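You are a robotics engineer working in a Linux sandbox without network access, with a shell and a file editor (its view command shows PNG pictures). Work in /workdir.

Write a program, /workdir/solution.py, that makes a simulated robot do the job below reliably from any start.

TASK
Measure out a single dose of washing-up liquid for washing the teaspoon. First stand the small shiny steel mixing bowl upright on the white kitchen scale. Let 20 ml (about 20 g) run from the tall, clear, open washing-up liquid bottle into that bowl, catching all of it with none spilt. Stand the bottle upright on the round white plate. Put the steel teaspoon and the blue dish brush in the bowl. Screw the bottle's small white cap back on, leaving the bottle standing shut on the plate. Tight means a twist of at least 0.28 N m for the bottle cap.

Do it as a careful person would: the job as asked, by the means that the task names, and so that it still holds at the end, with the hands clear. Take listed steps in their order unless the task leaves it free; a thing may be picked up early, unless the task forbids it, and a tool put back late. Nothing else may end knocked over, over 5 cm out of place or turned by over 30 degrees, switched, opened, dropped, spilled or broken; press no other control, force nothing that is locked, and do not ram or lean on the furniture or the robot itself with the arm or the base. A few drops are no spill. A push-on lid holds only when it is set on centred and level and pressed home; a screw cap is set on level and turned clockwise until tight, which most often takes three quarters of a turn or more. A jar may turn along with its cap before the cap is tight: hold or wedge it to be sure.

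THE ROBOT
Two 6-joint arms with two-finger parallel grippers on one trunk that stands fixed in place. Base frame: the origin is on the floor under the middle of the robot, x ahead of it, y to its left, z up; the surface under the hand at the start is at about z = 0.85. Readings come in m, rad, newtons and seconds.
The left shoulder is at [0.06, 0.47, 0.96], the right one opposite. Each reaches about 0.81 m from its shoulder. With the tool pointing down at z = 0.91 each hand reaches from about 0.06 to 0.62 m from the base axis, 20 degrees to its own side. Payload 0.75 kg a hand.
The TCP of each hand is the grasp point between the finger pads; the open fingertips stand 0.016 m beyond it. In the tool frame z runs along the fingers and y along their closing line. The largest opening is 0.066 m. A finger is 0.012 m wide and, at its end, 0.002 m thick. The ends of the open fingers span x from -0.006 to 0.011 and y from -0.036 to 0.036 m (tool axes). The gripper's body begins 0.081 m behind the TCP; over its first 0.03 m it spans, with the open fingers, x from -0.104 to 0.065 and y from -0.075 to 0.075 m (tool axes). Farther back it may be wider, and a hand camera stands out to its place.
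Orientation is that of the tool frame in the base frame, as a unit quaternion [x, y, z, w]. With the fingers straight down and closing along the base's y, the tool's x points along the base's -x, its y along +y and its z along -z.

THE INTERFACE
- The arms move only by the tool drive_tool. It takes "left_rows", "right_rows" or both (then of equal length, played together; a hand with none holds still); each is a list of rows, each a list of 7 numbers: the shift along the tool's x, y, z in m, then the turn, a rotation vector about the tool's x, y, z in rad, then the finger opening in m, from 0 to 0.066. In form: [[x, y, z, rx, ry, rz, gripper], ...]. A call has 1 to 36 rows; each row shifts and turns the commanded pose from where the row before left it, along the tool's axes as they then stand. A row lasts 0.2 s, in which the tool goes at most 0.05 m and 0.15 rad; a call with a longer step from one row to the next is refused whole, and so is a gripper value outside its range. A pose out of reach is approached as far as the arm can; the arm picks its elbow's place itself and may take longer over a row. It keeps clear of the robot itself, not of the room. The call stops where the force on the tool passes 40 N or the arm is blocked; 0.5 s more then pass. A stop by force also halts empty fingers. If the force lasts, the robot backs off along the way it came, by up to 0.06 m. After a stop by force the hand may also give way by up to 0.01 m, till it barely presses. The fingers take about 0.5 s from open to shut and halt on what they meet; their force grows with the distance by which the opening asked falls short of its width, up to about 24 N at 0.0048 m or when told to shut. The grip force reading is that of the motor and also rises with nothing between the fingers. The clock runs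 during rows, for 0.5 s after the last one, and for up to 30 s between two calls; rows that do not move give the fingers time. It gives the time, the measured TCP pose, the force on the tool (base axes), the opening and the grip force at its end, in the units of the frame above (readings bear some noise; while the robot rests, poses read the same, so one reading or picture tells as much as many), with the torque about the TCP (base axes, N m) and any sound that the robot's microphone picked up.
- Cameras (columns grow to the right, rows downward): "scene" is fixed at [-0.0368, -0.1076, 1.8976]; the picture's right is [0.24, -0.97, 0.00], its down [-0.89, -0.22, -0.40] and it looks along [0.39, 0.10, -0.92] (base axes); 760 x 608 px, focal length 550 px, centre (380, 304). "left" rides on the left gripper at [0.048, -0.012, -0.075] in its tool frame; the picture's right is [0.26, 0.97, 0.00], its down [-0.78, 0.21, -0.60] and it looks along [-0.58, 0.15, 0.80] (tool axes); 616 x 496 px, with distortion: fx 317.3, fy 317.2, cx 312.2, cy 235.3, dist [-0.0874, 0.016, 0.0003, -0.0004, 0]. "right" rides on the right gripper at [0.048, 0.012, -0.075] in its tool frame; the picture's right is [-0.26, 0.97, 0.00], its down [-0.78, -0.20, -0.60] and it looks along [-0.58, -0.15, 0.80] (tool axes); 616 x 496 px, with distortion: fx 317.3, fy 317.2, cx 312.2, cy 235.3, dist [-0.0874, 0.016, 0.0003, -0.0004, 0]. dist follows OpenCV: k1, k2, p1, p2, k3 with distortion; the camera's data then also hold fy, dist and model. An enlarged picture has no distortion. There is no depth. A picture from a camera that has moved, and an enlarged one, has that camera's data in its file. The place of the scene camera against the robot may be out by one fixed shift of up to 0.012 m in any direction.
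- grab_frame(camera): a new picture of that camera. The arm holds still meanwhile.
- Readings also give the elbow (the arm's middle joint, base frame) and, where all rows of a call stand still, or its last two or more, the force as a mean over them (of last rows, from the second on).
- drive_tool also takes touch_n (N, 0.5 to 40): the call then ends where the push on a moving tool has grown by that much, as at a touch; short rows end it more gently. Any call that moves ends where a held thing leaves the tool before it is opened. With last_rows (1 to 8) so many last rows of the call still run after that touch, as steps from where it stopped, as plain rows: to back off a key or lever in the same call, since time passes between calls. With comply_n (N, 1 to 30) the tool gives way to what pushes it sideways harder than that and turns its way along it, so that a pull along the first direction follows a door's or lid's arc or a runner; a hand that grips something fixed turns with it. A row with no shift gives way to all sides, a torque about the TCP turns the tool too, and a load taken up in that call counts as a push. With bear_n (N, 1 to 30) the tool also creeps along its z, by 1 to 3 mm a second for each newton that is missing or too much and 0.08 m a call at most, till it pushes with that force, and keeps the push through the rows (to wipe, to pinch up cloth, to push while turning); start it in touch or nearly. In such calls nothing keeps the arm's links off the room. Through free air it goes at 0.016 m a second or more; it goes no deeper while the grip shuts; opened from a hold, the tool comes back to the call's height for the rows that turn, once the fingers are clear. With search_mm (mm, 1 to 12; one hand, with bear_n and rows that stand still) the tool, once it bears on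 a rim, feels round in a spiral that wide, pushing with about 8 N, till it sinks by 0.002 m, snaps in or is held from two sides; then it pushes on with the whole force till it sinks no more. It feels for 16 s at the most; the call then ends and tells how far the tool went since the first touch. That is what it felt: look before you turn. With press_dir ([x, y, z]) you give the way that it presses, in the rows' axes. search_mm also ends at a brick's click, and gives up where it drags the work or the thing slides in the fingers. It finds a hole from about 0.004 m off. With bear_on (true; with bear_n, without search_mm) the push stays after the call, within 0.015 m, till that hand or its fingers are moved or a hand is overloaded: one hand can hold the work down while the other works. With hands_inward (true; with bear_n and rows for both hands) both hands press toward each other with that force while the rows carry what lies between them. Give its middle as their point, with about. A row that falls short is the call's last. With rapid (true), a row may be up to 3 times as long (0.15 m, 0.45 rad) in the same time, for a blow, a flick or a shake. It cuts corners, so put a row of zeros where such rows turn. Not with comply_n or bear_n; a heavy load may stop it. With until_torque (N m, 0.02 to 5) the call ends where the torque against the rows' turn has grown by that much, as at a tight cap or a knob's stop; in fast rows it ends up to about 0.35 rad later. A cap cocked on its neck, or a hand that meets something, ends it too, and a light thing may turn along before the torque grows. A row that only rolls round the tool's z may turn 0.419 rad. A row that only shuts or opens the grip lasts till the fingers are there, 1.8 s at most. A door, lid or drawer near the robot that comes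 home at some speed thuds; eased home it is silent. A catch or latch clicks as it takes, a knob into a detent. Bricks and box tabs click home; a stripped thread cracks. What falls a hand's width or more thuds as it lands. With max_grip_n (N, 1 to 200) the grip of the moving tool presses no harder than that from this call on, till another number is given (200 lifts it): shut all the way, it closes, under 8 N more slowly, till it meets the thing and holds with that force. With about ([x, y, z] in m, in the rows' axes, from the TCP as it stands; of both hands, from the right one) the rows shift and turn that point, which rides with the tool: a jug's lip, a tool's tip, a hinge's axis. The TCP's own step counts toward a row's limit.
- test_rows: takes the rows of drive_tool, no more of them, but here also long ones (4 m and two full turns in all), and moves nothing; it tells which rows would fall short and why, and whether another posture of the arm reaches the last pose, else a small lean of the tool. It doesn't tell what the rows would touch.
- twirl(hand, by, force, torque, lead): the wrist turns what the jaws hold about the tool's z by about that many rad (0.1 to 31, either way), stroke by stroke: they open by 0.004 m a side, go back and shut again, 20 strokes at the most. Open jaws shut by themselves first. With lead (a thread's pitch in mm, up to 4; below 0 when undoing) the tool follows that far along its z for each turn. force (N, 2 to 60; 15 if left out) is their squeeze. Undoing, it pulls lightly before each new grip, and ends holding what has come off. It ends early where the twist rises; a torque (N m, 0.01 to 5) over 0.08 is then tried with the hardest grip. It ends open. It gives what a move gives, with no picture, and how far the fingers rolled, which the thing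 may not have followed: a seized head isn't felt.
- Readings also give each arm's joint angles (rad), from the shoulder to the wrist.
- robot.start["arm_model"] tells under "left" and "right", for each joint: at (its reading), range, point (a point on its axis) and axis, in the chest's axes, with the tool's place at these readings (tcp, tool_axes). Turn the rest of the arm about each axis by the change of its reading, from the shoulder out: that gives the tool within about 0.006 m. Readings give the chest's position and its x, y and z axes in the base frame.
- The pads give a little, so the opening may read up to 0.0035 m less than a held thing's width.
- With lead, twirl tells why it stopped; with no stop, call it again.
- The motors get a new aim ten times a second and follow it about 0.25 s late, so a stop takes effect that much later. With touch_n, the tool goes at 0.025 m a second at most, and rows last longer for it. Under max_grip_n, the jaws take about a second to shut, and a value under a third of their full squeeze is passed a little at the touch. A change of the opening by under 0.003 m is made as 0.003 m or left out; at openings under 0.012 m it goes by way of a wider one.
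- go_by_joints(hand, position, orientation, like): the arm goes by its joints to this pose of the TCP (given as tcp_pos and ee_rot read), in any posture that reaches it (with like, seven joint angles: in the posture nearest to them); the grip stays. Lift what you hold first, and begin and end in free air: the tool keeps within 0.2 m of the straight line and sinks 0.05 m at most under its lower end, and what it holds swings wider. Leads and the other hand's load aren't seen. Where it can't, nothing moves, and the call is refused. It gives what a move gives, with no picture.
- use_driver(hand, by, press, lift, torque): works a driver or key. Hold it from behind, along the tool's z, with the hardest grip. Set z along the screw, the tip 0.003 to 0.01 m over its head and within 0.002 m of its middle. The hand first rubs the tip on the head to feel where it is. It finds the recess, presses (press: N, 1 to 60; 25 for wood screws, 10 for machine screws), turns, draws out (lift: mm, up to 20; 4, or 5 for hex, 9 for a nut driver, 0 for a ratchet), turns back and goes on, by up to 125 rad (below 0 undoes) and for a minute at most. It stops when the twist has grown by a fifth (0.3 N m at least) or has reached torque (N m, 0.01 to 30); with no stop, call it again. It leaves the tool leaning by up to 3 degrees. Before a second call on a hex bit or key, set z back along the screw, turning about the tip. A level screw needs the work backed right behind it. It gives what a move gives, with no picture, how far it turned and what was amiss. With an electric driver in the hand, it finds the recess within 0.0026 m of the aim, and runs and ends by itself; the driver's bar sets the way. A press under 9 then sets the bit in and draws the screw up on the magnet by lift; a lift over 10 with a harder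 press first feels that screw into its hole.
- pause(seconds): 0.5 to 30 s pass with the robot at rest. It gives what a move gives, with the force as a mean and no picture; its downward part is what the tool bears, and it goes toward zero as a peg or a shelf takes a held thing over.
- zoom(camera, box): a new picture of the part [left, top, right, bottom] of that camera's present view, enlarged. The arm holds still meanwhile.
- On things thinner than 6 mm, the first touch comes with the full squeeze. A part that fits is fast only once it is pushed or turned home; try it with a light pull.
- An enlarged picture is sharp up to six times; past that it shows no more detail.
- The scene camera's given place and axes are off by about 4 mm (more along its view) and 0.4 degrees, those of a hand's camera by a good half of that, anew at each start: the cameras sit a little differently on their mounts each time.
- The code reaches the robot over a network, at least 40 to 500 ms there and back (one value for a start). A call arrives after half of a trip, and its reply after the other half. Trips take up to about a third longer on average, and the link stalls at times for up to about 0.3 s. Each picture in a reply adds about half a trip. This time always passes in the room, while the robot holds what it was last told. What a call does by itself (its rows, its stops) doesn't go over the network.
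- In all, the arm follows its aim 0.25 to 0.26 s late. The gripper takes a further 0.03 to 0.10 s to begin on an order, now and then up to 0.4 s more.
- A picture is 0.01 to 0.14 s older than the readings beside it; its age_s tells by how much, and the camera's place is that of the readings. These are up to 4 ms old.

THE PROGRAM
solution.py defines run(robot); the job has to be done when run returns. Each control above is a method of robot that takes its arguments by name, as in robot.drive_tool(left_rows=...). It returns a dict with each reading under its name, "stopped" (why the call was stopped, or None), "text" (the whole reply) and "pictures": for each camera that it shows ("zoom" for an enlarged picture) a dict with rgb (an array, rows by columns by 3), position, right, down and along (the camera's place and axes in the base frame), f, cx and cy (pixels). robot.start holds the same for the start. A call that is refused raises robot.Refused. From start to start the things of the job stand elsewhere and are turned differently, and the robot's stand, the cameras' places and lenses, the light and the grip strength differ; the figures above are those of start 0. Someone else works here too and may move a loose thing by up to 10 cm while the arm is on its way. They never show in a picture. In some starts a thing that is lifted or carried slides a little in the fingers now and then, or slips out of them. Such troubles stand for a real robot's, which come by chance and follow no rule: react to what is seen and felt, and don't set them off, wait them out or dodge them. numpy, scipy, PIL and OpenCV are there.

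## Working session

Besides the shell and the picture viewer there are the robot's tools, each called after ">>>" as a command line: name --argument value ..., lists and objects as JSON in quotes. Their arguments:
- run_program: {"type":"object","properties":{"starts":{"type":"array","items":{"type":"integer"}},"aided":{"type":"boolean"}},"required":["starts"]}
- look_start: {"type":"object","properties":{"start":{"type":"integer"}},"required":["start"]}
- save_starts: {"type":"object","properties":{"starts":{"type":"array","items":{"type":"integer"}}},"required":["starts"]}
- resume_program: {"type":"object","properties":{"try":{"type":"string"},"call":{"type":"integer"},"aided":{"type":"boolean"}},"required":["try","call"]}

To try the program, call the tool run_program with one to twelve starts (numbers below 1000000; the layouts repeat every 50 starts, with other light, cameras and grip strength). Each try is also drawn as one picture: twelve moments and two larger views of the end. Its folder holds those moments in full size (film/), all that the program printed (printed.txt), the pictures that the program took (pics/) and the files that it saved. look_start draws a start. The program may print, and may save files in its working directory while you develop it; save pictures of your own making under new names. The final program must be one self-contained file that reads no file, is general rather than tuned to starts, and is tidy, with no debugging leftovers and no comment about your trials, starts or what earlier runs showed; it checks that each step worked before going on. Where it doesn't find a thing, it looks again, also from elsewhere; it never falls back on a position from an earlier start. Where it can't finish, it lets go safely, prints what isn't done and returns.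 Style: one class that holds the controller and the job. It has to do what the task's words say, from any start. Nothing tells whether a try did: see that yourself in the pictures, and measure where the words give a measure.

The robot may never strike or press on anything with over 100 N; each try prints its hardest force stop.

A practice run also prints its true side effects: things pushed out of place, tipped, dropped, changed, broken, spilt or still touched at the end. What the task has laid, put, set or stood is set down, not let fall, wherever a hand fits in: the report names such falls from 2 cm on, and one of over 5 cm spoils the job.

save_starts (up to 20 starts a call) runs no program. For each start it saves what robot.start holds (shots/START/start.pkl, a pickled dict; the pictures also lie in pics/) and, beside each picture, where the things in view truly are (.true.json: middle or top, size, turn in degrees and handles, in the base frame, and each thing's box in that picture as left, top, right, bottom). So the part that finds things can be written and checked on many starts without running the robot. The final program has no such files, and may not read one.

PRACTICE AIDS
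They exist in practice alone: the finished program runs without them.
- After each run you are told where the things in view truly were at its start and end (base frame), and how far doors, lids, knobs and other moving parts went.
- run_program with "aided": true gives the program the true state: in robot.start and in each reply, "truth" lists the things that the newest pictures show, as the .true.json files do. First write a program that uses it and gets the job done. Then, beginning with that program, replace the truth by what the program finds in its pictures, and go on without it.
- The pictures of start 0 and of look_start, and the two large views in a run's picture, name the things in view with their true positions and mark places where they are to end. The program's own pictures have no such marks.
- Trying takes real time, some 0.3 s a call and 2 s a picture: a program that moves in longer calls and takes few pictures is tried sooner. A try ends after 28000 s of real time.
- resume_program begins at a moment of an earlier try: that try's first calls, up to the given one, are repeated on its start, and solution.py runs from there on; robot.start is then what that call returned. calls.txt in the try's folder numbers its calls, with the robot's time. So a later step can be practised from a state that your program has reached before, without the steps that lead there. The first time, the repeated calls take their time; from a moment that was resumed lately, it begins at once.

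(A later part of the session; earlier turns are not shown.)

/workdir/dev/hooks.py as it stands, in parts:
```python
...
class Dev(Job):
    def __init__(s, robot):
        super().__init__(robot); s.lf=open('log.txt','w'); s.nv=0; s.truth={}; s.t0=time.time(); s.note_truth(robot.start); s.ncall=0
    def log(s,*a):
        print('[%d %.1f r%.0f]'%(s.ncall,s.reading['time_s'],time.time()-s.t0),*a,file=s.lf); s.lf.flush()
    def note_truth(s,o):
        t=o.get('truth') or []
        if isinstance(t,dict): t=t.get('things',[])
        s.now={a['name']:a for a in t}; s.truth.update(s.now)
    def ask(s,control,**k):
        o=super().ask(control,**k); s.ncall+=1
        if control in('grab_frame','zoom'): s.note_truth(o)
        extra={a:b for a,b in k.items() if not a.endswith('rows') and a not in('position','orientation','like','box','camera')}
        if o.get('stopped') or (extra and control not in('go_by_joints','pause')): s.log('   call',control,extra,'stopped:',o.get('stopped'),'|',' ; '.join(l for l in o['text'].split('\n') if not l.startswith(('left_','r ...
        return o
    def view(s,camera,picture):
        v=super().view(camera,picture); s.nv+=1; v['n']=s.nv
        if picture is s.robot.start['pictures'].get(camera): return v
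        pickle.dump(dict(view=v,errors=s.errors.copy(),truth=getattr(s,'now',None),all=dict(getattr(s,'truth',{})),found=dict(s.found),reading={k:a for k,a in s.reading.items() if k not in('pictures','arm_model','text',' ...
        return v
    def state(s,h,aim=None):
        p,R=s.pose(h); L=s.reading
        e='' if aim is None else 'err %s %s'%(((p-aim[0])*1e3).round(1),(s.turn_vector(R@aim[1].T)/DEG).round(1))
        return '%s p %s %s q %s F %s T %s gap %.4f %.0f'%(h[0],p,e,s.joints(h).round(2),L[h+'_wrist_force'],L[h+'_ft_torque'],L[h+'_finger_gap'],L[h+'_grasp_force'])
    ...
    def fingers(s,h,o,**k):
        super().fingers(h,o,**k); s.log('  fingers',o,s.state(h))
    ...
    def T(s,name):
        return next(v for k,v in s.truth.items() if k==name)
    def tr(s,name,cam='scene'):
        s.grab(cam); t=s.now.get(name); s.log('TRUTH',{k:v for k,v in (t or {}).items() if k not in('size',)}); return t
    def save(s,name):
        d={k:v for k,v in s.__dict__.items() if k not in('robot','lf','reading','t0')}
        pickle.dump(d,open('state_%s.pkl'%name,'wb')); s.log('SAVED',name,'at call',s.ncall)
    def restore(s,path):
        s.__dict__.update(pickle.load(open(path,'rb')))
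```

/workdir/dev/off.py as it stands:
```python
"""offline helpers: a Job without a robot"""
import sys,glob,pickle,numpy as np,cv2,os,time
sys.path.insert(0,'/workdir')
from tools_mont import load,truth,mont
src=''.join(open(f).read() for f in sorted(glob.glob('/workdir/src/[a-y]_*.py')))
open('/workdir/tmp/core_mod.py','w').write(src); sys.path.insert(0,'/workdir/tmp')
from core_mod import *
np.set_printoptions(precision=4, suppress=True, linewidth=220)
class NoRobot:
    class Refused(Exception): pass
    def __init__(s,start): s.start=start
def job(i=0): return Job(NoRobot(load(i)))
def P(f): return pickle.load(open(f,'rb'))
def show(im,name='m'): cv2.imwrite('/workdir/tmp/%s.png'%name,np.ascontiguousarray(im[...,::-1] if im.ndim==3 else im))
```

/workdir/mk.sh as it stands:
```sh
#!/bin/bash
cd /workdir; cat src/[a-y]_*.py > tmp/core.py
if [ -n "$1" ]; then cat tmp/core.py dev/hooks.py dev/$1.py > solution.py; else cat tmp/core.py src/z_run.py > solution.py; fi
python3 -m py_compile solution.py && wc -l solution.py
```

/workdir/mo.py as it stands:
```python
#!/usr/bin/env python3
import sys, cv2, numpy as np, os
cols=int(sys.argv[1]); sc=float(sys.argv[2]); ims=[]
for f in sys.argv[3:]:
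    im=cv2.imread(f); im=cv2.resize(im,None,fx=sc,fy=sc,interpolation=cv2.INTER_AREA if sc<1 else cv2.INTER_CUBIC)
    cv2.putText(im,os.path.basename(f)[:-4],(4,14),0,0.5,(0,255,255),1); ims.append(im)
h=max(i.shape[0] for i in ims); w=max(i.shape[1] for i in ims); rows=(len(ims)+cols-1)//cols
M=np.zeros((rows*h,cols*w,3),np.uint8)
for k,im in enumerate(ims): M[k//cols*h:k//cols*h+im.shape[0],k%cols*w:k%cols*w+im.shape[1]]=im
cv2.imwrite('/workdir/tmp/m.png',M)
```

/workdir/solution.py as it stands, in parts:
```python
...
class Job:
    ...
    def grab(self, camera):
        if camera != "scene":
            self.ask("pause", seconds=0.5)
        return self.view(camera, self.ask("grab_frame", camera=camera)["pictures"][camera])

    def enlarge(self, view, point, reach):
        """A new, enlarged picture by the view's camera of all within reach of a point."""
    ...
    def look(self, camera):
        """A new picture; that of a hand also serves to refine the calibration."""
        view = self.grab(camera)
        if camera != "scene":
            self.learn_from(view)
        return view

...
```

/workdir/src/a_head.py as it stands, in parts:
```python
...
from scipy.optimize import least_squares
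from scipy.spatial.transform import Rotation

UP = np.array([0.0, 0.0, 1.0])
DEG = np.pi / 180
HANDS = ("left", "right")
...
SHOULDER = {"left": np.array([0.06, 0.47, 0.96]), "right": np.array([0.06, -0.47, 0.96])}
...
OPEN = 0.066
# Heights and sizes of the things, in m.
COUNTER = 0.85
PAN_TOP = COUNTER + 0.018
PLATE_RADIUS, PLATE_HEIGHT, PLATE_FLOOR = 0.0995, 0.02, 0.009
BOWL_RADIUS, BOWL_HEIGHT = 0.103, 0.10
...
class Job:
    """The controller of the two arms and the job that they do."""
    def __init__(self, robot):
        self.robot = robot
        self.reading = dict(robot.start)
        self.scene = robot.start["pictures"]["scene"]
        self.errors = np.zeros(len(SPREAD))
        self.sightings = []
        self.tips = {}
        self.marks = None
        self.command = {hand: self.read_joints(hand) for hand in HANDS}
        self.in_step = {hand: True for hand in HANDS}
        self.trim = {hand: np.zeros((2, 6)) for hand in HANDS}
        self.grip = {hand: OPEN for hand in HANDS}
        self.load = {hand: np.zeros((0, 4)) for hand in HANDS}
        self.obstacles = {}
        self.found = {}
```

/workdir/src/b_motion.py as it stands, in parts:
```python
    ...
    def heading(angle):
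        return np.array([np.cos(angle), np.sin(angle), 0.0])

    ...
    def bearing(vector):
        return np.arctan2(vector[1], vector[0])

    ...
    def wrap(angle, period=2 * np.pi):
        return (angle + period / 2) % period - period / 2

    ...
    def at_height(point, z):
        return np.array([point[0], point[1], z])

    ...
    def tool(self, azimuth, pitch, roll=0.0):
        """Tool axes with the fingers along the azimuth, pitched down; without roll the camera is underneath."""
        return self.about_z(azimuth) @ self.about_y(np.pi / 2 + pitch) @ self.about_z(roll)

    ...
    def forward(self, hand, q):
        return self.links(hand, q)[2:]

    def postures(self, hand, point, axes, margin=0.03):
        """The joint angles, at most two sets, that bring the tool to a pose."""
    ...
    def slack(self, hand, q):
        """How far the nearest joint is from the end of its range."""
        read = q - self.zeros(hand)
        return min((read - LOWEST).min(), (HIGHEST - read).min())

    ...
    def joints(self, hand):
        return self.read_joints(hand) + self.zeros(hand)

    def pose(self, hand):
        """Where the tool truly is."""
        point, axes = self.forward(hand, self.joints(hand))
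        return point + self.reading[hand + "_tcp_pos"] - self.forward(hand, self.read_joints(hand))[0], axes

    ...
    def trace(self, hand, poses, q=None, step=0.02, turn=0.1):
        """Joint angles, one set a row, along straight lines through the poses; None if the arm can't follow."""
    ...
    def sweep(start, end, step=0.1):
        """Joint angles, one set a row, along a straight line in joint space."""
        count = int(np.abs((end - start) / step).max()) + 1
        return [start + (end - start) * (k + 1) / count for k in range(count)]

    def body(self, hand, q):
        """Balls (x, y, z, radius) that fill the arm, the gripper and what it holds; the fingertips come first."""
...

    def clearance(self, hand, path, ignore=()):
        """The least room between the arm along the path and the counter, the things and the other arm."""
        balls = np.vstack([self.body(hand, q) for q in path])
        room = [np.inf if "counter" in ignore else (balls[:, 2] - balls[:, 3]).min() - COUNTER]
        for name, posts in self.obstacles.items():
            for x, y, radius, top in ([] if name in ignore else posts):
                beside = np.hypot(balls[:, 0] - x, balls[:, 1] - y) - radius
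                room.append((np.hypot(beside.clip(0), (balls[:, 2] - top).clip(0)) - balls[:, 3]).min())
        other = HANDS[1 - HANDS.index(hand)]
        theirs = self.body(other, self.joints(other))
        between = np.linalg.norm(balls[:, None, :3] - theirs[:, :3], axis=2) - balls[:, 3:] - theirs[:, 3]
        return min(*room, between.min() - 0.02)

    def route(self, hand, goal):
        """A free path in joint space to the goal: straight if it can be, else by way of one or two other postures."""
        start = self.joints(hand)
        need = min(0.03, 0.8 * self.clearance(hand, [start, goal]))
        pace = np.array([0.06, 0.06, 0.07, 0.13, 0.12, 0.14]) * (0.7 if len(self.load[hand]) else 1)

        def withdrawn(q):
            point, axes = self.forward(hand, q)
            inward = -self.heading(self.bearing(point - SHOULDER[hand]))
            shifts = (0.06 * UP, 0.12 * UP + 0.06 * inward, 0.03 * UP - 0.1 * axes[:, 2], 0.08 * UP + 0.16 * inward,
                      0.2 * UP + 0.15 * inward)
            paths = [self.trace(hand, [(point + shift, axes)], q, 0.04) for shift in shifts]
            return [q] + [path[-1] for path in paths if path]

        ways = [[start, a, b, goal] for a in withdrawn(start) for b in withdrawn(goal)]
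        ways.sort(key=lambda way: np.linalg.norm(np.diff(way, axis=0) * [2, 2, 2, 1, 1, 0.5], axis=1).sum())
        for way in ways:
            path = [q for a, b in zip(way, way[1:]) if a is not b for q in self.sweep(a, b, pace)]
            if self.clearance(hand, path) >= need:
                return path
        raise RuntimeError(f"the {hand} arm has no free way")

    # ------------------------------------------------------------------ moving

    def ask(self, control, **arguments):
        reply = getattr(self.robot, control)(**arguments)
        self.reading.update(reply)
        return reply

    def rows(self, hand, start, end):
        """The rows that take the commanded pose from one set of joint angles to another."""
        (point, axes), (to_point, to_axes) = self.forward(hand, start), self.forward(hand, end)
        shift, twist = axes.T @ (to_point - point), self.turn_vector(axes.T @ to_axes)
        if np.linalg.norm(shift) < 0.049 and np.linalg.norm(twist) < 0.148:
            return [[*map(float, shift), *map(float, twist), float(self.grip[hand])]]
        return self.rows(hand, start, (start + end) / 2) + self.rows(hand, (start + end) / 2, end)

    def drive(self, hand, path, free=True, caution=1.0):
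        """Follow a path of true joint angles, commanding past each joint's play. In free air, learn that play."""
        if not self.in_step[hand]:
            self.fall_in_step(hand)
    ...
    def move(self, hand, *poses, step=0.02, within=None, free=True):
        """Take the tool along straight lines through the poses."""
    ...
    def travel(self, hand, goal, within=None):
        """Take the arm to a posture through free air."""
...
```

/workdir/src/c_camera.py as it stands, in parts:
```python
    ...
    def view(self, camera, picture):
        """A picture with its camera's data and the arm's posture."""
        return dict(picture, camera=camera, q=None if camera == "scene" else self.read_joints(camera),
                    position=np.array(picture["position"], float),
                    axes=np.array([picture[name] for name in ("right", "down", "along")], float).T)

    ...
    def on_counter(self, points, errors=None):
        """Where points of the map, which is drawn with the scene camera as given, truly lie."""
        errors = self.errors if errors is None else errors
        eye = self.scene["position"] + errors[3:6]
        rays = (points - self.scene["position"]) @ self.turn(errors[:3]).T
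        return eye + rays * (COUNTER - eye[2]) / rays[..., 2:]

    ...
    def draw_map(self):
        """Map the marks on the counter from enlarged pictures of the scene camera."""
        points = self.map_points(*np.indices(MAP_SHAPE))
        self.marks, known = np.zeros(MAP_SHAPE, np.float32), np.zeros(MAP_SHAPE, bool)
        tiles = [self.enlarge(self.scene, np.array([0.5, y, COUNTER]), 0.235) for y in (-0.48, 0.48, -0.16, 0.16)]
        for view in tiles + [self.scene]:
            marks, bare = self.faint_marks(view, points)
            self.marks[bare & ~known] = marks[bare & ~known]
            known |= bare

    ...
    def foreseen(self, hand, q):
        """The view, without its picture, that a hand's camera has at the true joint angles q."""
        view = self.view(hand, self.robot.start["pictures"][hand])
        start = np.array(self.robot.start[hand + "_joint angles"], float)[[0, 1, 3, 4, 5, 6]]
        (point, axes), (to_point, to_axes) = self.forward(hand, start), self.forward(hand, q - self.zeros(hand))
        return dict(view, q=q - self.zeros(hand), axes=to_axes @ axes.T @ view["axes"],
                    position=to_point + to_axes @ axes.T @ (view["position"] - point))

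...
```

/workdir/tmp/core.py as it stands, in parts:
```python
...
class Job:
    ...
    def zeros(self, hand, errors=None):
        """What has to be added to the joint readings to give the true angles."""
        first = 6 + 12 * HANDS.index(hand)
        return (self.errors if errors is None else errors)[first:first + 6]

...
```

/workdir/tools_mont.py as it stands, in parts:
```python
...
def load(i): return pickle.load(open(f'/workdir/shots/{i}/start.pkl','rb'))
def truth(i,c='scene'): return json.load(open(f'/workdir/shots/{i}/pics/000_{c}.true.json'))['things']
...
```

```bash
cd /workdir
python3 - <<'E'
f='src/b_motion.py'; s=open(f).read()
a=s.index("    def route(self"); b=s.index("    # ------------------------------------------------------------------ moving")
s=s[:a]+'''    def route(self, hand, goal):
        """The shortest free path to a posture through a net of withdrawn and raised postures."""
        start = self.joints(hand)
        nodes, chance = [start, goal], np.random.default_rng(0)
        for q in (start, goal):
            point, axes = self.forward(hand, q)
            inward = -self.heading(self.bearing(point - SHOULDER[hand]))
            for shift in (0.05 * UP, 0.1 * UP + 0.05 * inward, -0.05 * axes[:, 2], 0.03 * UP - 0.1 * axes[:, 2],
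                          0.06 * UP + 0.14 * inward):
                nodes += (self.trace(hand, [(point + shift, axes)], q, 0.05) or [])[-1:]
        for share in chance.uniform(0, 1, 90):
            bend = chance.uniform([-0.7, -0.8, -0.9, -0.3, -0.5, 0], [0.7, 0.15, 0.3, 0.3, 0.5, 0])
            nodes.append(start + share * (goal - start) + chance.uniform(0.2, 1) * bend * ([1, 1, 1, 0, 0, 0] if len(self.load[hand]) else 1))
        room = np.array([min(self.clearance(hand, [q]), 0.035) * (self.slack(hand, q) > 0) for q in nodes])
        room[2:][room[2:] < min(0.03, *room[:2])] = -np.inf
        pace = np.array([0.06, 0.06, 0.07, 0.13, 0.12, 0.14]) * (0.7 if len(self.load[hand]) else 1)
        nodes = np.array(nodes)
        cost = 3 + np.linalg.norm((nodes[:, None] - nodes) / pace, axis=2)
        cost[np.isinf(room)] = cost[:, np.isinf(room)] = 0
        free = {}
        for _ in range(600):
            before = dijkstra(cost, indices=0, return_predecessors=True)[1]
            if before[1] < 0:
                break
            way = [1]
            while way[0]:
                way.insert(0, before[way[0]])
            for a, b in zip(way, way[1:]):
                if (a, b) not in free:
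                    path = self.sweep(nodes[a], nodes[b], pace)
                    ends = np.minimum(room[a] + 0.003 * np.arange(len(path)), room[b] + 0.003 * np.arange(len(path))[::-1])
                    if (self.clearances(hand, path) < np.minimum(ends - 0.004, 0.03)).any():
                        cost[a, b] = cost[b, a] = 0
                        break
                    free[a, b] = path
            else:
                return [q for edge in zip(way, way[1:]) for q in free[edge]]
        raise RuntimeError(f"the {hand} arm has no free way")

'''+s[b:]
a=s.index("    def clearance(self"); b=s.index("    def route(self")
s=s[:a]+'''    def clearances(self, hand, path, ignore=()):
        """At each posture of a path, the room between the arm and the counter, the things and the other arm."""
        balls = np.array([self.body(hand, q) for q in path])
        x, y, z, radius = np.moveaxis(balls, -1, 0)
        room = [HEADROOM - z, x - 0.1] + ([] if "counter" in ignore else [z - COUNTER])
        posts = [post for name in self.obstacles if name not in ignore for post in self.obstacles[name]]
        room += [np.hypot((np.hypot(x - a, y - b) - across).clip(0), (z - top).clip(0)) for a, b, across, top in posts]
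        room[1] = np.where(z < SHOULDER[hand][2] + 0.12, room[1], 1)
        other = HANDS[1 - HANDS.index(hand)]
        room += [np.linalg.norm(balls[..., :3] - ball[:3], axis=2) - ball[3] - 0.02 for ball in self.body(other, self.joints(other))]
        return (np.min(room, axis=0) - radius).min(1)

    def clearance(self, hand, path, ignore=()):
        return self.clearances(hand, path, ignore).min()

'''+s[b:]
s=s.replace("room = [HEADROOM - z, x - 0.1] + ([] if \"counter\" in ignore else [z - COUNTER])","room = [HEADROOM - z] + ([] if \"counter\" in ignore else [z - COUNTER])").replace("        room[1] = np.where(z < SHOULDER[hand][2] + 0.12, room[1], 1)\n","")
open(f,'w').write(s)
f='src/a_head.py'; s=open(f).read()
s=s.replace("from scipy.spatial","from scipy.sparse.csgraph import dijkstra\nfrom scipy.spatial").replace("COUNTER = 0.85\n","COUNTER, HEADROOM = 0.85, 1.55\n").replace("0.0995, 0.02, 0.009","0.0995, 0.02, 0.006")
s=s.replace("self.obstacles = {}","self.obstacles = {\"shoulders\": [(x, y, 0.08, z + 0.03) for x, y, z in SHOULDER.values()]}")
open(f,'w').write(s)
E
cat > dev/x3.py <<'E'
def lower(s,h,p,R,above,below,step=0.004,lag=0.0045):
    s.move(h,(p+above*UP,R),step=0.01)
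    for d in np.arange(above-step,-below-1e-6,-step):
        s.move(h,(p+d*UP,R),free=False)
        if s.pose(h)[0][2]-(p[2]+d)>lag: return True
    return False
def run(robot):
    s=Dev(robot); B='washing-up liquid bottle'; s.restore('/workdir/runs/010_start5/state_cal.pkl'); h='right'
    s.obstacles['shoulders']=[(x,y,0.08,z+0.03) for x,y,z in SHOULDER.values()]
    cap=np.array(s.T('kitchen scale pan')['top'])+[0,-0.3,0]
    az=s.bearing(cap-SHOULDER[h]); R=s.tool(az+0.3,72*DEG); p=s.at_height(cap,0.869)
    s.log('clear',s.clearance(h,[s.postures(h,p,R)[0]],['counter']))
    s.travel(h,s.postures(h,p+0.06*UP,R)[0],0.002); s.look(h); s.log('cap',s.truth.get('bottle cap')); s.enlarge(s.scene,cap,0.08)
    s.move(h,(p,R),step=0.01,within=0.001); s.grab(h); s.fingers(h,0); s.grab(h); s.move(h,(p+0.05*UP,R)); s.tr('bottle cap',h)
    cap=np.array([0.44,-0.49,0.869]); R=s.tool(0,72*DEG); p=cap
    s.move(h,(p+0.04*UP,R)); s.look(h); s.log('touch',lower(s,h,p,R,0.006,0.008,0.002,0.002)); s.fingers(h,OPEN); s.move(h,(p+0.07*UP,R)); s.look(h); s.log('cap',s.truth.get('bottle cap'))
    for i in range(1):
        t=s.tr(B); c=np.array(t['centre']); rad=s.bearing(c-SHOULDER[h]); az=rad+s.wrap(t['yaw']*DEG-rad,np.pi)
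        R=s.tool(az,0); p=s.at_height(c,1.0)+0.004*R[:,2]
        s.obstacles['bottle']=[(c[0]+k*np.cos(az),c[1]+k*np.sin(az),0.023,1.145) for k in (-.02,0,.02)]
        s.travel(h,[q for q in s.postures(h,p-0.1*R[:,2],R) if q[4]<0][0],0.002)
    s.move(h,(p,R),step=0.012,within=0.0015); s.fingers(h,0)
    s.move(h,(p+0.05*UP,R),step=0.012); del s.obstacles['bottle']
    pl=np.array(s.T('side plate')['centre']); az=s.bearing(pl-SHOULDER[h])+20*DEG; R=s.tool(az,0); p=s.at_height(pl,1.005)+0.004*R[:,2]
    s.move(h,(p+0.05*UP,R),step=0.015)
    s.log('touch',lower(s,h,p,R,0.008,0.016))
    s.fingers(h,OPEN); s.move(h,(p-0.11*R[:,2],R),step=0.015); t=s.tr(B); c=np.array(t['centre'])
    s.obstacles['bottle']=[(c[0]+k*np.cos(az),c[1]+k*np.sin(az),0.023,1.15) for k in (-.02,0,.02)]
    s.save('plate')
    cap=np.array(s.truth['bottle cap']['centre']); R=s.tool(0,90*DEG); p=s.at_height(cap,0.869)
    s.travel(h,s.postures(h,p+0.06*UP,R)[0],0.002); s.look(h); s.log('cap',s.truth.get('bottle cap'))
    s.move(h,(p,R),step=0.01,within=0.001); s.fingers(h,0); s.grab(h); s.move(h,(p+0.06*UP,R)); s.tr('bottle cap',h)
    az=s.bearing(c-SHOULDER[h]); R=s.tool(az,90*DEG); p=s.at_height(c,t['foot_top_z'][1]+0.019)
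    s.travel(h,s.postures(h,p+0.02*UP,R)[0],0.001); v=s.look(h); s.enlarge(v,p-0.01*UP,0.05); s.enlarge(s.scene,p,0.06); s.tr(B); s.tr('bottle cap',h)
    s.save('hover')
E
./mk.sh x3; cat > tmp/a.py <<'E'
import sys; sys.path.insert(0,'/workdir/dev')
from off import *
st=P('runs/010_start5/state_plate.pkl'); J=job(5); J.obstacles.update(st['obstacles']); J.errors=st['errors']; h='right'
J.reading.update(P('runs/010_start5/v085_scene.pkl')['reading'])
for p,R in ((np.array([.44,-.49,.93]),J.tool(0,90*DEG)),(np.array([.376,-.279,1.19]),J.tool(.5,90*DEG))):
    t=time.time(); path=J.route(h,J.postures(h,p,R)[0]); print(time.time()-t,len(path),J.clearances(h,path).round(3)); print(np.array([J.forward(h,q)[0] for q in path[::4]]).round(2).tolist())
E
python3 tmp/a.py
```

```text
708 solution.py
0.02973008155822754 22 [0.03  0.037 0.053 0.07  0.08  0.085 0.086 0.088 0.089 0.084 0.078 0.072 0.067 0.062 0.057 0.053 0.051 0.049 0.05  0.052 0.056 0.063]
[[0.34, -0.38, 1.0], [0.43, -0.45, 0.98], [0.47, -0.52, 0.96], [0.49, -0.56, 0.94], [0.47, -0.55, 0.92], [0.45, -0.51, 0.93]]
0.0902099609375 30 [0.033 0.027 0.037 0.054 0.063 0.072 0.074 0.077 0.081 0.085 0.088 0.09  0.091 0.088 0.086 0.083 0.078 0.074 0.07  0.068 0.063 0.062 0.061 0.052 0.042 0.047 0.058 0.042 0.029 0.02 ]
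[[0.34, -0.37, 1.01], [0.44, -0.41, 1.03], [0.52, -0.44, 1.07], [0.55, -0.45, 1.12], [0.55, -0.42, 1.15], [0.51, -0.36, 1.18], [0.44, -0.3, 1.21], [0.38, -0.28, 1.2]]
```

>>> resume_program --try "010_start5" --call 49 --aided true

```text
start 5: the program crashed; ended at 97 s after 0 calls; force stops 0; side effects: none; picture: runs/011_start5/film.png
truly, at the start (base frame, m): steel mixing bowl middle [0.51, 0.33, 0.9], turned -90.0 degrees; kitchen scale pan top [0.568, 0.12, 0.868], turned -90.0 degrees; washing-up liquid bottle middle [0.475, -0.071, 0.997], turned 12.0 degrees; side plate middle [0.377, -0.279, 0.86], turned 95.0 degrees; teaspoon middle [0.365, -0.012, 0.857], turned -109.0 degrees; dish brush middle [0.324, 0.368, 0.87], turned 80.0 degrees; wire brush middle [0.595, 0.469, 0.87], turned -86.0 degrees; faceted glass middle [0.62, -0.56, 0.895], turned -90.0 degrees
truly, at the end (base frame, m): steel mixing bowl middle [0.51, 0.33, 0.9], turned -90.0 degrees; kitchen scale pan top [0.568, 0.12, 0.868], turned -90.0 degrees; washing-up liquid bottle middle [0.475, -0.071, 0.997], turned 12.0 degrees; side plate middle [0.377, -0.279, 0.86], turned 95.0 degrees; teaspoon middle [0.365, -0.012, 0.857], turned -109.0 degrees; dish brush middle [0.324, 0.368, 0.87], turned 80.0 degrees
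truly, parts that move: right hot plate heat dial turns from 210 (shut) to 0 (open) degrees: 210 at the start, 210 to 210 on the way, 210 at the end; left hot plate heat dial turns from 210 (shut) to 0 (open) degrees: 210 at the start, 210 to 210 on the way, 210 at the end; kitchen scale tare button slides from 0 (shut) to 2 (open) mm: -0 at the start, -0 to -0 on the way, -0 at the end; kettle lid turns from 0 (shut) to 82 (open) degrees: -0 at the start, -0 to -0 on the way, -0 at the end
Traceback (most recent call last):
  File "solution.py", line 681, in run
    s=Dev(robot); B='washing-up liquid bottle'; s.restore('/workdir/runs/010_start5/state_cal.pkl'); h='right'
  File "solution.py", line 636, in __init__
    super().__init__(robot); s.lf=open('log.txt','w'); s.nv=0; s.truth={}; s.t0=time.time(); s.note_truth(robot.start); s.ncall=0
    ~~~~~~~~~~~~~~~~^^^^^^^
  File "solution.py", line 50, in __init__
    self.scene = robot.start["pictures"]["scene"]
                 ~~~~~~~~~~~~~~~~~~~~~~~^^^^^^^^^
KeyError: 'scene'
```

```bash
cd /workdir && python3 - <<'E'
f='src/a_head.py'; s=open(f).read()
s=s.replace('''        self.scene = robot.start["pictures"]["scene"]
''','''        self.cameras = {name: self.view(name, picture) for name, picture in robot.start["pictures"].items()}
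''')
open(f,'w').write(s)
f='src/c_camera.py'; s=open(f).read()
s=s.replace('self.scene["position"]','self.cameras["scene"]["position"]').replace("self.enlarge(self.scene, np.array([0.5, y, COUNTER]), 0.235)","self.enlarge(whole, np.array([0.5, y, COUNTER]), 0.235)").replace("tiles + [self.scene]","tiles + [whole]").replace("        tiles = [self","        whole = self.grab(\"scene\")\n        tiles = [self")
a=s.index('        view = self.view(hand, self.robot.start'); b=s.index('        return dict(view, q=q - self')
s=s[:a]+'''        view = self.cameras[hand]
        (point, axes), (to_point, to_axes) = self.forward(hand, view["q"]), self.forward(hand, q - self.zeros(hand))
'''+s[b:]
open(f,'w').write(s)
f='dev/hooks.py'; s=open(f).read()
s=s.replace('''    def __init__(s, robot):
        super().__init__(robot); s.lf=open('log.txt','w'); s.nv=0; s.truth={}; s.t0=time.time(); s.note_truth(robot.start); s.ncall=0
''','''    def __init__(s, robot, state=None):
        s.lf=open('log.txt','w'); s.nv=0; s.truth={}; s.t0=time.time(); s.ncall=0
        if state:
            s.robot=robot; s.reading=dict(robot.start); s.restore('/workdir/runs/'+state+'.pkl')
            if not hasattr(s,'cameras'):
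                st=pickle.load(open('/workdir/shots/5/start.pkl','rb')); s.reading=st; s.cameras={n:Job.view(s,n,p) for n,p in st['pictures'].items()}; s.reading=dict(robot.start)
        else: super().__init__(robot); s.note_truth(robot.start)
    @property
    def sc(s): return s.cameras['scene']
''').replace("if picture is s.robot.start['pictures'].get(camera): return v","if picture is (s.robot.start.get('pictures') or {}).get(camera): return v")
open(f,'w').write(s)
E
sed -i "s/s=Dev(robot); B='washing-up liquid bottle'; s.restore([^)]*);/s=Dev(robot,'010_start5\/state_cal'); B='washing-up liquid bottle';/; s/s\.scene/s.sc/g" dev/x3.py; ./mk.sh x3
```

```text
715 solution.py
```

>>> resume_program --try "010_start5" --call 49 --aided true

```text
start 5: the program ran to its end; ended at 188 s after 79 calls; force stops 0; side effects: dish soap/cap is still touched; picture: runs/012_start5/film.png
truly, at the start (base frame, m): steel mixing bowl middle [0.51, 0.33, 0.9], turned -90.0 degrees; kitchen scale pan top [0.568, 0.12, 0.868], turned -90.0 degrees; washing-up liquid bottle middle [0.475, -0.071, 0.997], turned 12.0 degrees; side plate middle [0.377, -0.279, 0.86], turned 95.0 degrees; teaspoon middle [0.365, -0.012, 0.857], turned -109.0 degrees; dish brush middle [0.324, 0.368, 0.87], turned 80.0 degrees; wire brush middle [0.595, 0.469, 0.87], turned -86.0 degrees; faceted glass middle [0.62, -0.56, 0.895], turned -90.0 degrees
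truly, at the end (base frame, m): steel mixing bowl middle [0.51, 0.33, 0.9], turned -90.0 degrees; kitchen scale pan top [0.568, 0.12, 0.868], turned -90.0 degrees; washing-up liquid bottle middle [0.374, -0.277, 1.003], turned 51.0 degrees; side plate middle [0.377, -0.279, 0.86], turned 95.0 degrees; teaspoon middle [0.365, -0.012, 0.857], turned -109.0 degrees; dish brush middle [0.324, 0.368, 0.87], turned 80.0 degrees; bottle cap middle [0.375, -0.276, 1.192], turned -105.0 degrees
truly, parts that move: left hot plate heat dial turns from 210 (shut) to 0 (open) degrees: 210 at the start, 210 to 210 on the way, 210 at the end; right hot plate heat dial turns from 210 (shut) to 0 (open) degrees: 210 at the start, 210 to 210 on the way, 210 at the end; kitchen scale tare button slides from 0 (shut) to 2 (open) mm: -0 at the start, -0 to -0 on the way, -0 at the end; kettle switch turns from 0 (shut) to 14 (open) degrees: 0 at the start, 0 to 0 on the way, 0 at the end
```

```bash
cd /workdir && sed -E 's/ F \[[^]]*\] T \[[^]]*\]//; s/ q \[[^]]*\]//; s/scene \[.*//' runs/012_start5/log.txt | cut -c1-200 | grep -v 'drive 1 ' ; ls runs/012_start5/pics | grep png | tr '\n' ' '; python3 mo.py 4 0.62 $(ls runs/012_start5/pics/*.png | grep -v scene | tail -14 | grep -v 'xx' | head -14 | sed -n '1p;3p;4p;5p;8p;9p;11p;12p;13p;7p;2p')
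```

```text
[49 97.1 r0] clear 0.029056284401323983
[50 102.3 r4]   drive 23 r p [ 0.5691 -0.1819  0.9324] err [ 1.1 -1.9  3.4] [ 0.3  0.1 -0.7] gap 0.0660 0
[54 104.8 r8] learn right False  
[54 104.8 r8] cap {'name': 'bottle cap', 'centre': [0.57, -0.18, 0.872], 'size': [0.033, 0.033, 0.044], 'yaw': -90.0, 'tilt': 0, 'foot_top_z': [0.85, 0.894]}
[56 107.0 r11]   drive 6 r p [ 0.5668 -0.18    0.869 ] err [-1.2  0.  -0. ] [ 0.  -0.1 -0.1] gap 0.0660 0
[61 110.8 r16]   fingers 0 r p [ 0.5671 -0.1786  0.8691]  gap 0.0322 24
[64 113.2 r19]   drive 3 r p [ 0.5673 -0.1807  0.9191] err [-0.7 -0.7  0.1] [-0.6 -0.1  0.2] gap 0.0322 24
[66 114.2 r21] TRUTH {'name': 'bottle cap', 'centre': [0.567, -0.179, 0.925], 'yaw': -89.0, 'tilt': 4, 'foot_top_z': [0.901, 0.948]}
[67 118.3 r25]   drive 17 r p [ 0.4389 -0.4858  0.9094] err [-1.1  4.2  0.4] [ 0.2 -0.3  0.4] gap 0.0322 24
[69 119.3 r28] learn right False  
[70 121.0 r30]   drive 4 r p [ 0.4392 -0.4896  0.8768] err [-0.8  0.4  1.8] [ 0.2 -0.3  0.5] gap 0.0322 24
[75 124.8 r34] touch True
[76 126.8 r37]   fingers 0.066 r p [ 0.4404 -0.4882  0.869 ]  gap 0.0658 0
[77 128.2 r38]   drive 4 r p [ 0.4384 -0.488   0.9377] err [-1.6  2.  -1.3] [ 0.2 -0.3  0. ] gap 0.0660 0
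[79 129.3 r40] learn right False  
[79 129.3 r40] cap {'name': 'bottle cap', 'centre': [0.441, -0.491, 0.872], 'size': [0.033, 0.033, 0.044], 'yaw': -136.0, 'tilt': 0, 'foot_top_z': [0.85, 0.894]}
[80 129.3 r41] TRUTH {'name': 'washing-up liquid bottle', 'centre': [0.475, -0.071, 0.997], 'yaw': 12.0, 'tilt': 0, 'foot_top_z': [0.85, 1.143]}
[81 137.0 r46]   drive 30 r p [ 0.3821 -0.0935  0.9976] err [ 1.  -2.5 -2.4] [-0.2  0.3 -0.4] gap 0.0660 0
[88 144.1 r54]   drive 9 r p [ 0.4762 -0.0698  0.9991] err [-2.7  0.4 -0.9] [-0.1  0.1  0.3] gap 0.0660 0
[91 146.8 r58]   fingers 0 r p [ 0.4799 -0.0711  0.9997]  gap 0.0405 24
[92 148.3 r61]   drive 5 r p [ 0.4798 -0.0707  1.0428] err [ 0.9 -0.5 -7.2] [-0.4  0.7 -0.3] gap 0.0405 25
[93 152.1 r66]   drive 16 r p [ 0.379  -0.275   1.0548] err [-0.5  0.9 -0.2] [-0.5  0.1  0. ] gap 0.0405 24
[94 153.6 r68]   drive 5 r p [ 0.3778 -0.2767  1.0114] err [-1.7 -0.8 -1.6] [-0.1  0.4  0.2] gap 0.0407 24
[97 155.9 r71] touch True
[98 158.0 r74]   fingers 0.066 r p [ 0.3791 -0.2757  1.0057]  gap 0.0655 0
[99 160.1 r75]   drive 8 r p [ 0.3098 -0.3609  1.0083] err [-0.6  0.5  3.3] [-0.  -0.6  0.1] gap 0.0655 0
[100 160.1 r76] TRUTH {'name': 'washing-up liquid bottle', 'centre': [0.374, -0.277, 1.003], 'yaw': 51.0, 'tilt': 0, 'foot_top_z': [0.856, 1.15]}
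[100 160.1 r76] SAVED plate at call 100
[101 165.2 r81]   drive 22 r p [ 0.4409 -0.491   0.9311] err [-0.1 -0.   2.1] [ 0.  -0.3 -0.1] gap 0.0655 0
[105 167.8 r84] learn right False  
[105 167.8 r84] cap {'name': 'bottle cap', 'centre': [0.441, -0.491, 0.872], 'size': [0.033, 0.033, 0.044], 'yaw': -136.0, 'tilt': 0, 'foot_top_z': [0.85, 0.894]}
[106 169.8 r87]   drive 6 r p [ 0.4415 -0.4902  0.8683] err [ 0.5  0.8 -0.7] [-0.1  0.1  0.2] gap 0.0655 0
[113 175.6 r92]   fingers 0 r p [ 0.4426 -0.491   0.8699]  gap 0.0315 24
[116 177.9 r96]   drive 3 r p [ 0.441  -0.4908  0.928 ] err [-0.   0.2 -1. ] [ 0.1 -0.1 -0.1] gap 0.0315 24
[118 178.9 r98] TRUTH {'name': 'bottle cap', 'centre': [0.441, -0.492, 0.932], 'yaw': -136.0, 'tilt': 0, 'foot_top_z': [0.91, 0.954]}
[119 183.1 r105]   drive 17 r p [ 0.3729 -0.2756  1.1885] err [-1.1  1.4 -0.5] [-0.2 -0.1  0.2] gap 0.0315 24
[123 185.6 r110] learn right True [(11, 0.19), (13, 0.32), (15, 0.18), (8, 0.16)] 
[126 185.6 r113] TRUTH {'name': 'washing-up liquid bottle', 'centre': [0.374, -0.277, 1.003], 'yaw': 51.0, 'tilt': 0, 'foot_top_z': [0.856, 1.15]}
[128 187.8 r115] TRUTH {'name': 'bottle cap', 'centre': [0.375, -0.276, 1.192], 'yaw': -105.0, 'tilt': 0, 'foot_top_z': [1.17, 1.214]}
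[128 187.8 r115] SAVED hover at call 128
071_right.png 072_zoom.png 078_right.png 081_right.png 085_right.png 088_right.png 100_right.png 101_scene.png 124_scene.png 129_right.png 140_right.png 144_right.png 149_right.png 150_zoom.png 151_zoom.png 152_scene.png 154_right.png 
```

View /workdir/tmp/m.png

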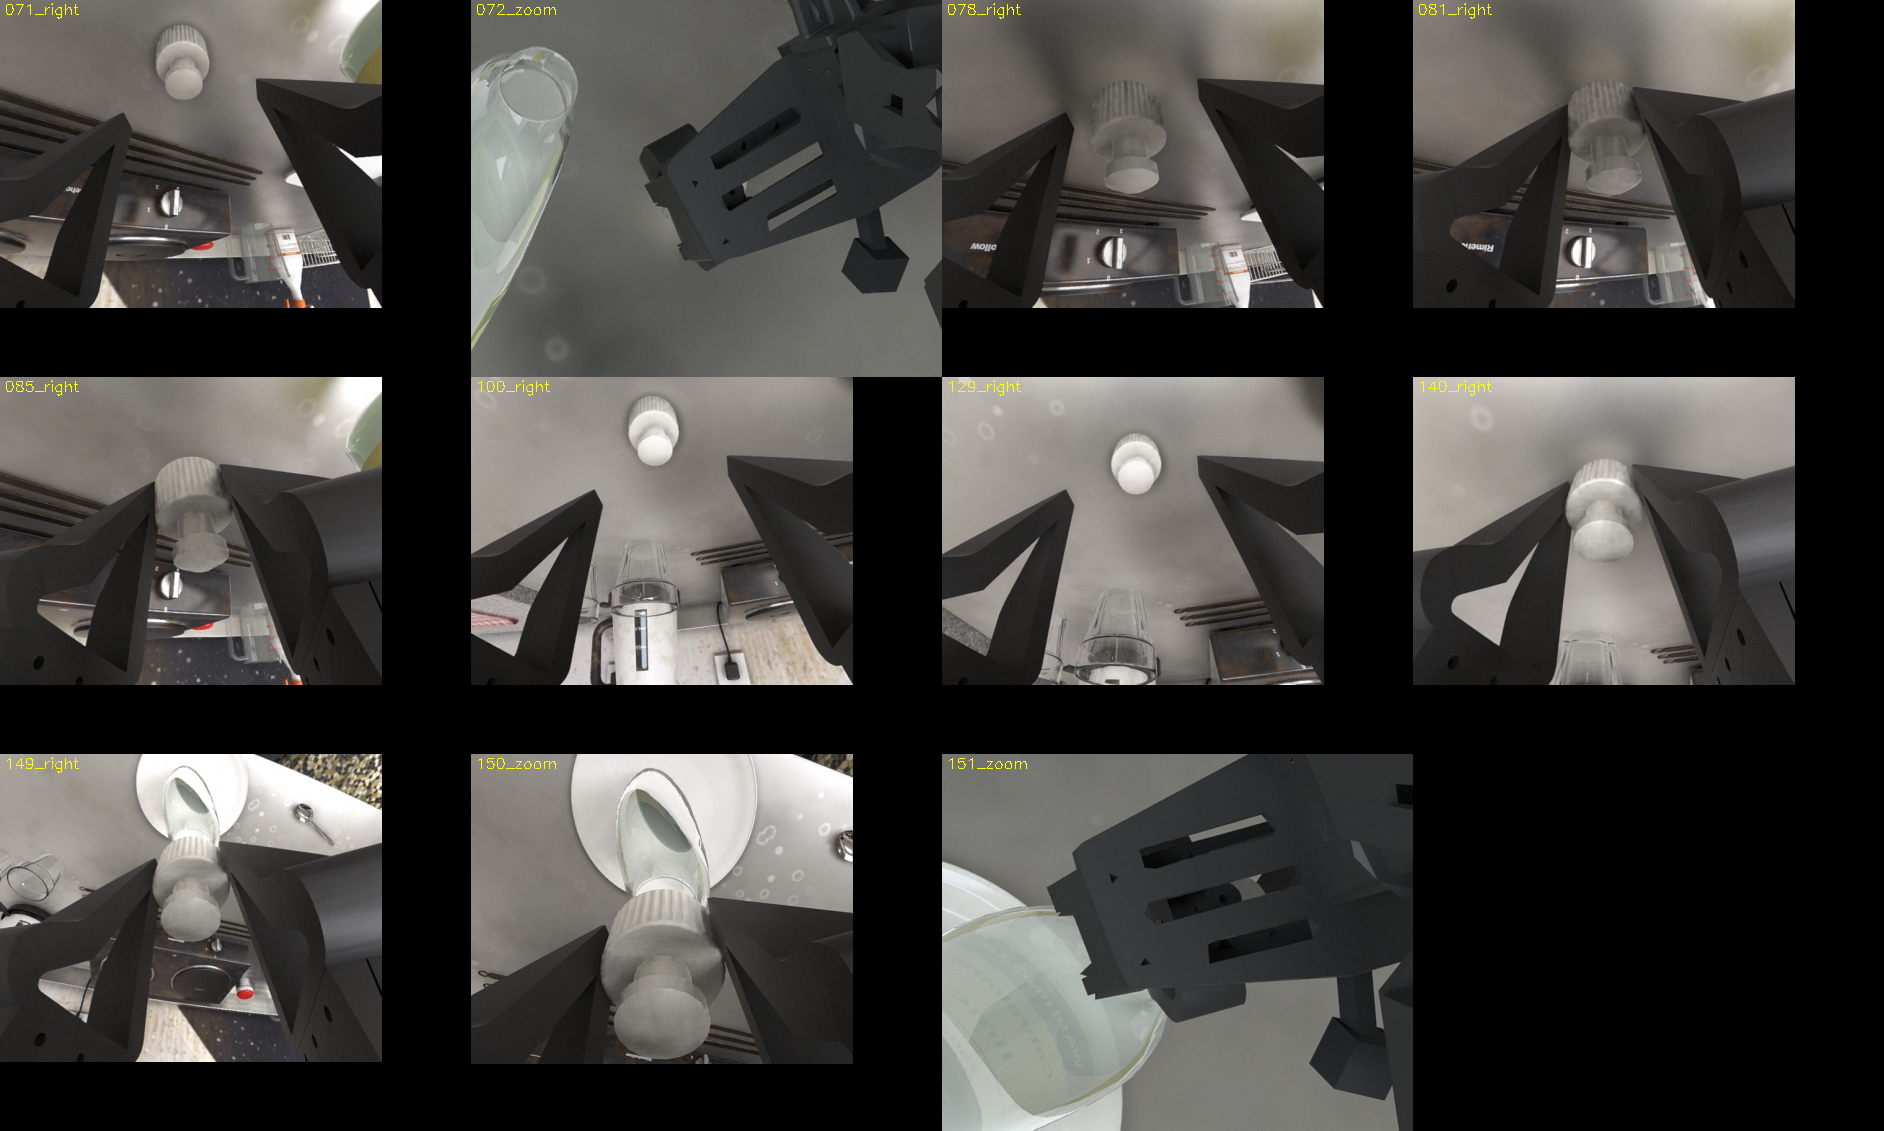

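```bash
cd /workdir && cat > dev/x4.py <<'E'
def both(s):
    s.grab('right'); a=s.now.get('bottle cap',{}); b=s.now.get('washing-up liquid bottle',{})
    if not b: s.grab('scene'); b=s.now.get('washing-up liquid bottle',{})
    s.log('TRUTH cap',[a.get(k) for k in('centre','yaw','tilt','foot_top_z')],'bottle',[b.get(k) for k in('centre','yaw','tilt','foot_top_z')])
def run(robot):
    s=Dev(robot,'012_start5/state_hover'); B='washing-up liquid bottle'; h='right'
    c=np.array(s.T(B)['centre']); az=s.bearing(c-SHOULDER[h]); R=s.tool(az,90*DEG,-2.6); p=s.at_height(c,1.169)
    s.move(h,(p+0.02*UP,s.tool(az,90*DEG,-1.3)),(p+0.02*UP,R),within=0.001); both(s)
    s.move(h,(p+0.004*UP,R),step=0.005,within=0.001); both(s)
    for d in np.arange(0.001,-0.03,-0.003):
        s.move(h,(p+d*UP,R),free=False); both(s)
        if s.pose(h)[0][2]-p[2]-d>0.004: break
    s.save('on')
    for i in range(7):
        o=s.ask('drive_tool',right_rows=[[0,0,0,0,0,0.1,0]]*7,bear_n=10,until_torque=0.45); s.log(s.state(h)); both(s)
        if o['stopped']: break
E
./mk.sh x4
```

```text
696 solution.py
```

>>> resume_program --try "012_start5" --call 128 --aided true

```text
start 5: the program ran to its end; ended at 227 s after 38 calls; force stops 0; side effects: dish soap/cap tipped; dish soap is still touched; dish soap/cap is still touched; picture: runs/013_start5/film.png
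truly, at the start (base frame, m): steel mixing bowl middle [0.51, 0.33, 0.9], turned -90.0 degrees; kitchen scale pan top [0.568, 0.12, 0.868], turned -90.0 degrees; washing-up liquid bottle middle [0.475, -0.071, 0.997], turned 12.0 degrees; side plate middle [0.377, -0.279, 0.86], turned 95.0 degrees; teaspoon middle [0.365, -0.012, 0.857], turned -109.0 degrees; dish brush middle [0.324, 0.368, 0.87], turned 80.0 degrees; wire brush middle [0.595, 0.469, 0.87], turned -86.0 degrees; faceted glass middle [0.62, -0.56, 0.895], turned -90.0 degrees
truly, at the end (base frame, m): steel mixing bowl middle [0.51, 0.33, 0.9], turned -90.0 degrees; kitchen scale pan top [0.568, 0.12, 0.868], turned -90.0 degrees; washing-up liquid bottle middle [0.378, -0.269, 1.003], turned -15.0 degrees; side plate middle [0.377, -0.279, 0.86], turned 95.0 degrees; teaspoon middle [0.365, -0.012, 0.857], turned -109.0 degrees; dish brush middle [0.324, 0.368, 0.87], turned 80.0 degrees; bottle cap middle [0.37, -0.292, 1.089], turned 141.0 degrees; darkened flat skewer middle [0.672, -0.239, 0.851], turned -90.0 degrees; darkened flat skewer middle [0.693, -0.233, 0.851], turned -90.0 degrees; right hot plate heat dial middle [0.733, -0.335, 0.893], turned to 210.0 degrees (shut 210.0, open 0.0); kitchen scale tare button middle [0.464, 0.065, 0.869], slid to -0.0 (shut 0.0, open 0.002); darkened flat skewer middle [0.714, -0.227, 0.851], turned -90.0 degrees; faceted glass middle [0.62, -0.56, 0.895], turned -90.0 degrees; left hot plate heat dial middle [0.733, -0.105, 0.893], turned to 210.0 degrees (shut 210.0, open 0.0)
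truly, parts that move: left hot plate heat dial turns from 210 (shut) to 0 (open) degrees: 210 at the start, 210 to 210 on the way, 210 at the end; right hot plate heat dial turns from 210 (shut) to 0 (open) degrees: 210 at the start, 210 to 210 on the way, 210 at the end; kitchen scale tare button slides from 0 (shut) to 2 (open) mm: -0 at the start, -0 to -0 on the way, -0 at the end; kettle switch turns from 0 (shut) to 14 (open) degrees: 0 at the start, 0 to 0 on the way, 0 at the end
```

```bash
cd /workdir && sed -E 's/ q \[[^]]*\]//; s/scene \[.*//' runs/013_start5/log.txt | cut -c1-420 ; python3 mo.py 5 0.55 $(ls runs/013_start5/pics/*_right.png | tail -10)
```

```text
[129 194.1 r7]   drive 28 r p [ 0.3734 -0.2775  1.1892] err [-0.6 -0.5  0.2] [-0.4  0.1 -0.4] F [2.0, 0.6, -5.0] T [0.18, -0.11, 0.03] gap 0.0315 24
[131 195.1 r9] TRUTH cap [[0.37, -0.278, 1.192], 44.0, 0, [1.17, 1.214]] bottle [[0.374, -0.277, 1.003], 51.0, 0, [0.856, 1.15]]
[132 196.6 r10]   drive 4 r p [ 0.375  -0.2774  1.1725] err [ 1.  -0.4 -0.5] [-0.  -0.2 -0.2] F [17.1, 9.3, 12.9] T [-0.29, 0.23, -0.07] gap 0.0315 24
[133 197.3 r11]   drive 1 r p [ 0.3734 -0.2782  1.1734] err [-1.1 -1.4  0.3] [-0.2  0.1 -0.1] F [1.0, -0.2, -9.7] T [0.23, -0.26, 0.02] gap 0.0315 24
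[134 198.1 r12]   drive 1 r p [ 0.3739 -0.2771  1.1738] err [-0.5 -0.1  0.7] [ 0. -0.  0.] F [13.0, 6.9, 8.6] T [-0.26, 0.23, -0.08] gap 0.0315 24
[136 199.2 r14] TRUTH cap [[0.37, -0.277, 1.176], 45.0, 0, [1.154, 1.199]] bottle [[0.374, -0.277, 1.003], 51.0, 0, [0.856, 1.15]]
[137 200.0 r15]   drive 1 r p [ 0.3733 -0.277   1.1701] err [-0.7  0.   0.1] [ 0.  -0.1  0.2] F [16.1, 10.5, 13.4] T [-0.09, 0.33, 0.04] gap 0.0315 24
[139 201.1 r17] TRUTH cap [[0.37, -0.278, 1.172], 45.0, 0, [1.15, 1.194]] bottle [[0.374, -0.277, 1.003], 51.0, 0, [0.856, 1.15]]
[140 201.9 r18]   drive 1 r p [ 0.3731 -0.2773  1.1691] err [-0.9 -0.3  2.1] [ 0.2 -0.3  0.2] F [16.1, 10.2, 14.8] T [-0.1, 0.27, 0.04] gap 0.0315 24
[142 202.9 r21] TRUTH cap [[0.369, -0.278, 1.172], 45.0, 0, [1.149, 1.194]] bottle [[0.373, -0.277, 1.003], 51.0, 0, [0.856, 1.15]]
[143 203.8 r22]   drive 1 r p [ 0.3731 -0.2774  1.1688] err [-0.9 -0.4  4.8] [ 0.5 -0.8  0.2] F [14.4, 9.3, 16.4] T [-0.04, 0.29, 0.03] gap 0.0315 24
[145 204.8 r24] TRUTH cap [[0.369, -0.278, 1.171], 45.0, 1, [1.149, 1.194]] bottle [[0.374, -0.277, 1.003], 51.0, 0, [0.856, 1.15]]
[145 204.8 r24] SAVED on at call 145
[146 206.9 r28]    call drive_tool {'bear_n': 10, 'until_torque': 0.45} stopped: None | right joints allow a turn about the tool's z of: [4.887, -1.047]
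[146 206.9 r28] r p [ 0.3715 -0.2787  1.1672]  F [9.3, 6.1, 14.0] T [0.16, -0.24, 0.09] gap 0.0315 24
[148 208.0 r30] TRUTH cap [[0.367, -0.277, 1.17], 7.0, 7, [1.145, 1.194]] bottle [[0.377, -0.283, 1.003], 37.0, 1, [0.856, 1.15]]
[149 210.0 r32]    call drive_tool {'bear_n': 10, 'until_torque': 0.45} stopped: None | right joints allow a turn about the tool's z of: [4.189, -1.745]
[149 210.0 r32] r p [ 0.3703 -0.2807  1.1654]  F [8.5, 4.8, 21.6] T [0.01, -0.25, 0.13] gap 0.0315 24
[151 211.1 r35] TRUTH cap [[0.367, -0.275, 1.168], -30.0, 16, [1.14, 1.195]] bottle [[0.373, -0.287, 1.003], 10.0, 0, [0.856, 1.15]]
[152 213.1 r39]    call drive_tool {'bear_n': 10, 'until_torque': 0.45} stopped: None | right joints allow a turn about the tool's z of: [3.491, -2.443]
[152 213.1 r39] r p [ 0.3709 -0.2813  1.1659]  F [12.5, 6.1, 28.8] T [-0.24, -0.1, 0.06] gap 0.0315 24
[154 214.2 r41] TRUTH cap [[0.372, -0.275, 1.168], -68.0, 18, [1.14, 1.196]] bottle [[0.37, -0.292, 1.003], 5.0, 1, [0.856, 1.151]]
[155 216.2 r44]    call drive_tool {'bear_n': 10, 'until_torque': 0.45} stopped: None | right joints allow a turn about the tool's z of: [2.793, -3.142]
[155 216.2 r44] r p [ 0.3705 -0.2821  1.1588]  F [11.0, 5.3, 24.2] T [-0.56, 0.22, 0.06] gap 0.0315 24
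[157 217.3 r47] TRUTH cap [[0.382, -0.278, 1.158], -99.0, 43, [1.126, 1.19]] bottle [[0.362, -0.297, 1.005], -1.0, 4, [0.855, 1.155]]
[158 219.3 r51]    call drive_tool {'bear_n': 10, 'until_torque': 0.45} stopped: None | right joints allow a turn about the tool's z of: [2.094, -3.84]
[158 219.3 r51] r p [ 0.3692 -0.2827  1.1602]  F [3.4, 1.4, 21.0] T [-0.17, 0.08, 0.09] gap 0.0315 24
[160 220.4 r53] TRUTH cap [[0.38, -0.287, 1.16], -139.0, 43, [1.128, 1.191]] bottle [[0.354, -0.299, 1.006], -29.0, 7, [0.855, 1.157]]
[161 222.4 r57]    call drive_tool {'bear_n': 10, 'until_torque': 0.45} stopped: None | right joints allow a turn about the tool's z of: [1.396, -4.538]
[161 222.4 r57] r p [ 0.3729 -0.2793  1.1247]  F [9.1, 5.9, 8.6] T [-0.24, 0.26, 0.06] gap 0.0313 24
[163 223.5 r60] TRUTH cap [[0.378, -0.291, 1.123], -178.0, 45, [1.091, 1.155]] bottle [[0.36, -0.276, 1.005], -18.0, 12, [0.853, 1.158]]
[164 225.5 r63]    call drive_tool {'bear_n': 10, 'until_torque': 0.45} stopped: None | right joints allow a turn about the tool's z of: [0.698, -5.236]
[164 225.5 r63] r p [ 0.3741 -0.2786  1.0903]  F [15.3, 8.2, 6.9] T [-0.12, 0.3, -0.01] gap 0.0313 24
[166 226.6 r67] TRUTH cap [[0.37, -0.292, 1.089], 141.0, 45, [1.057, 1.121]] bottle [[0.378, -0.269, 1.003], -15.0, 14, [0.854, 1.152]]
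```

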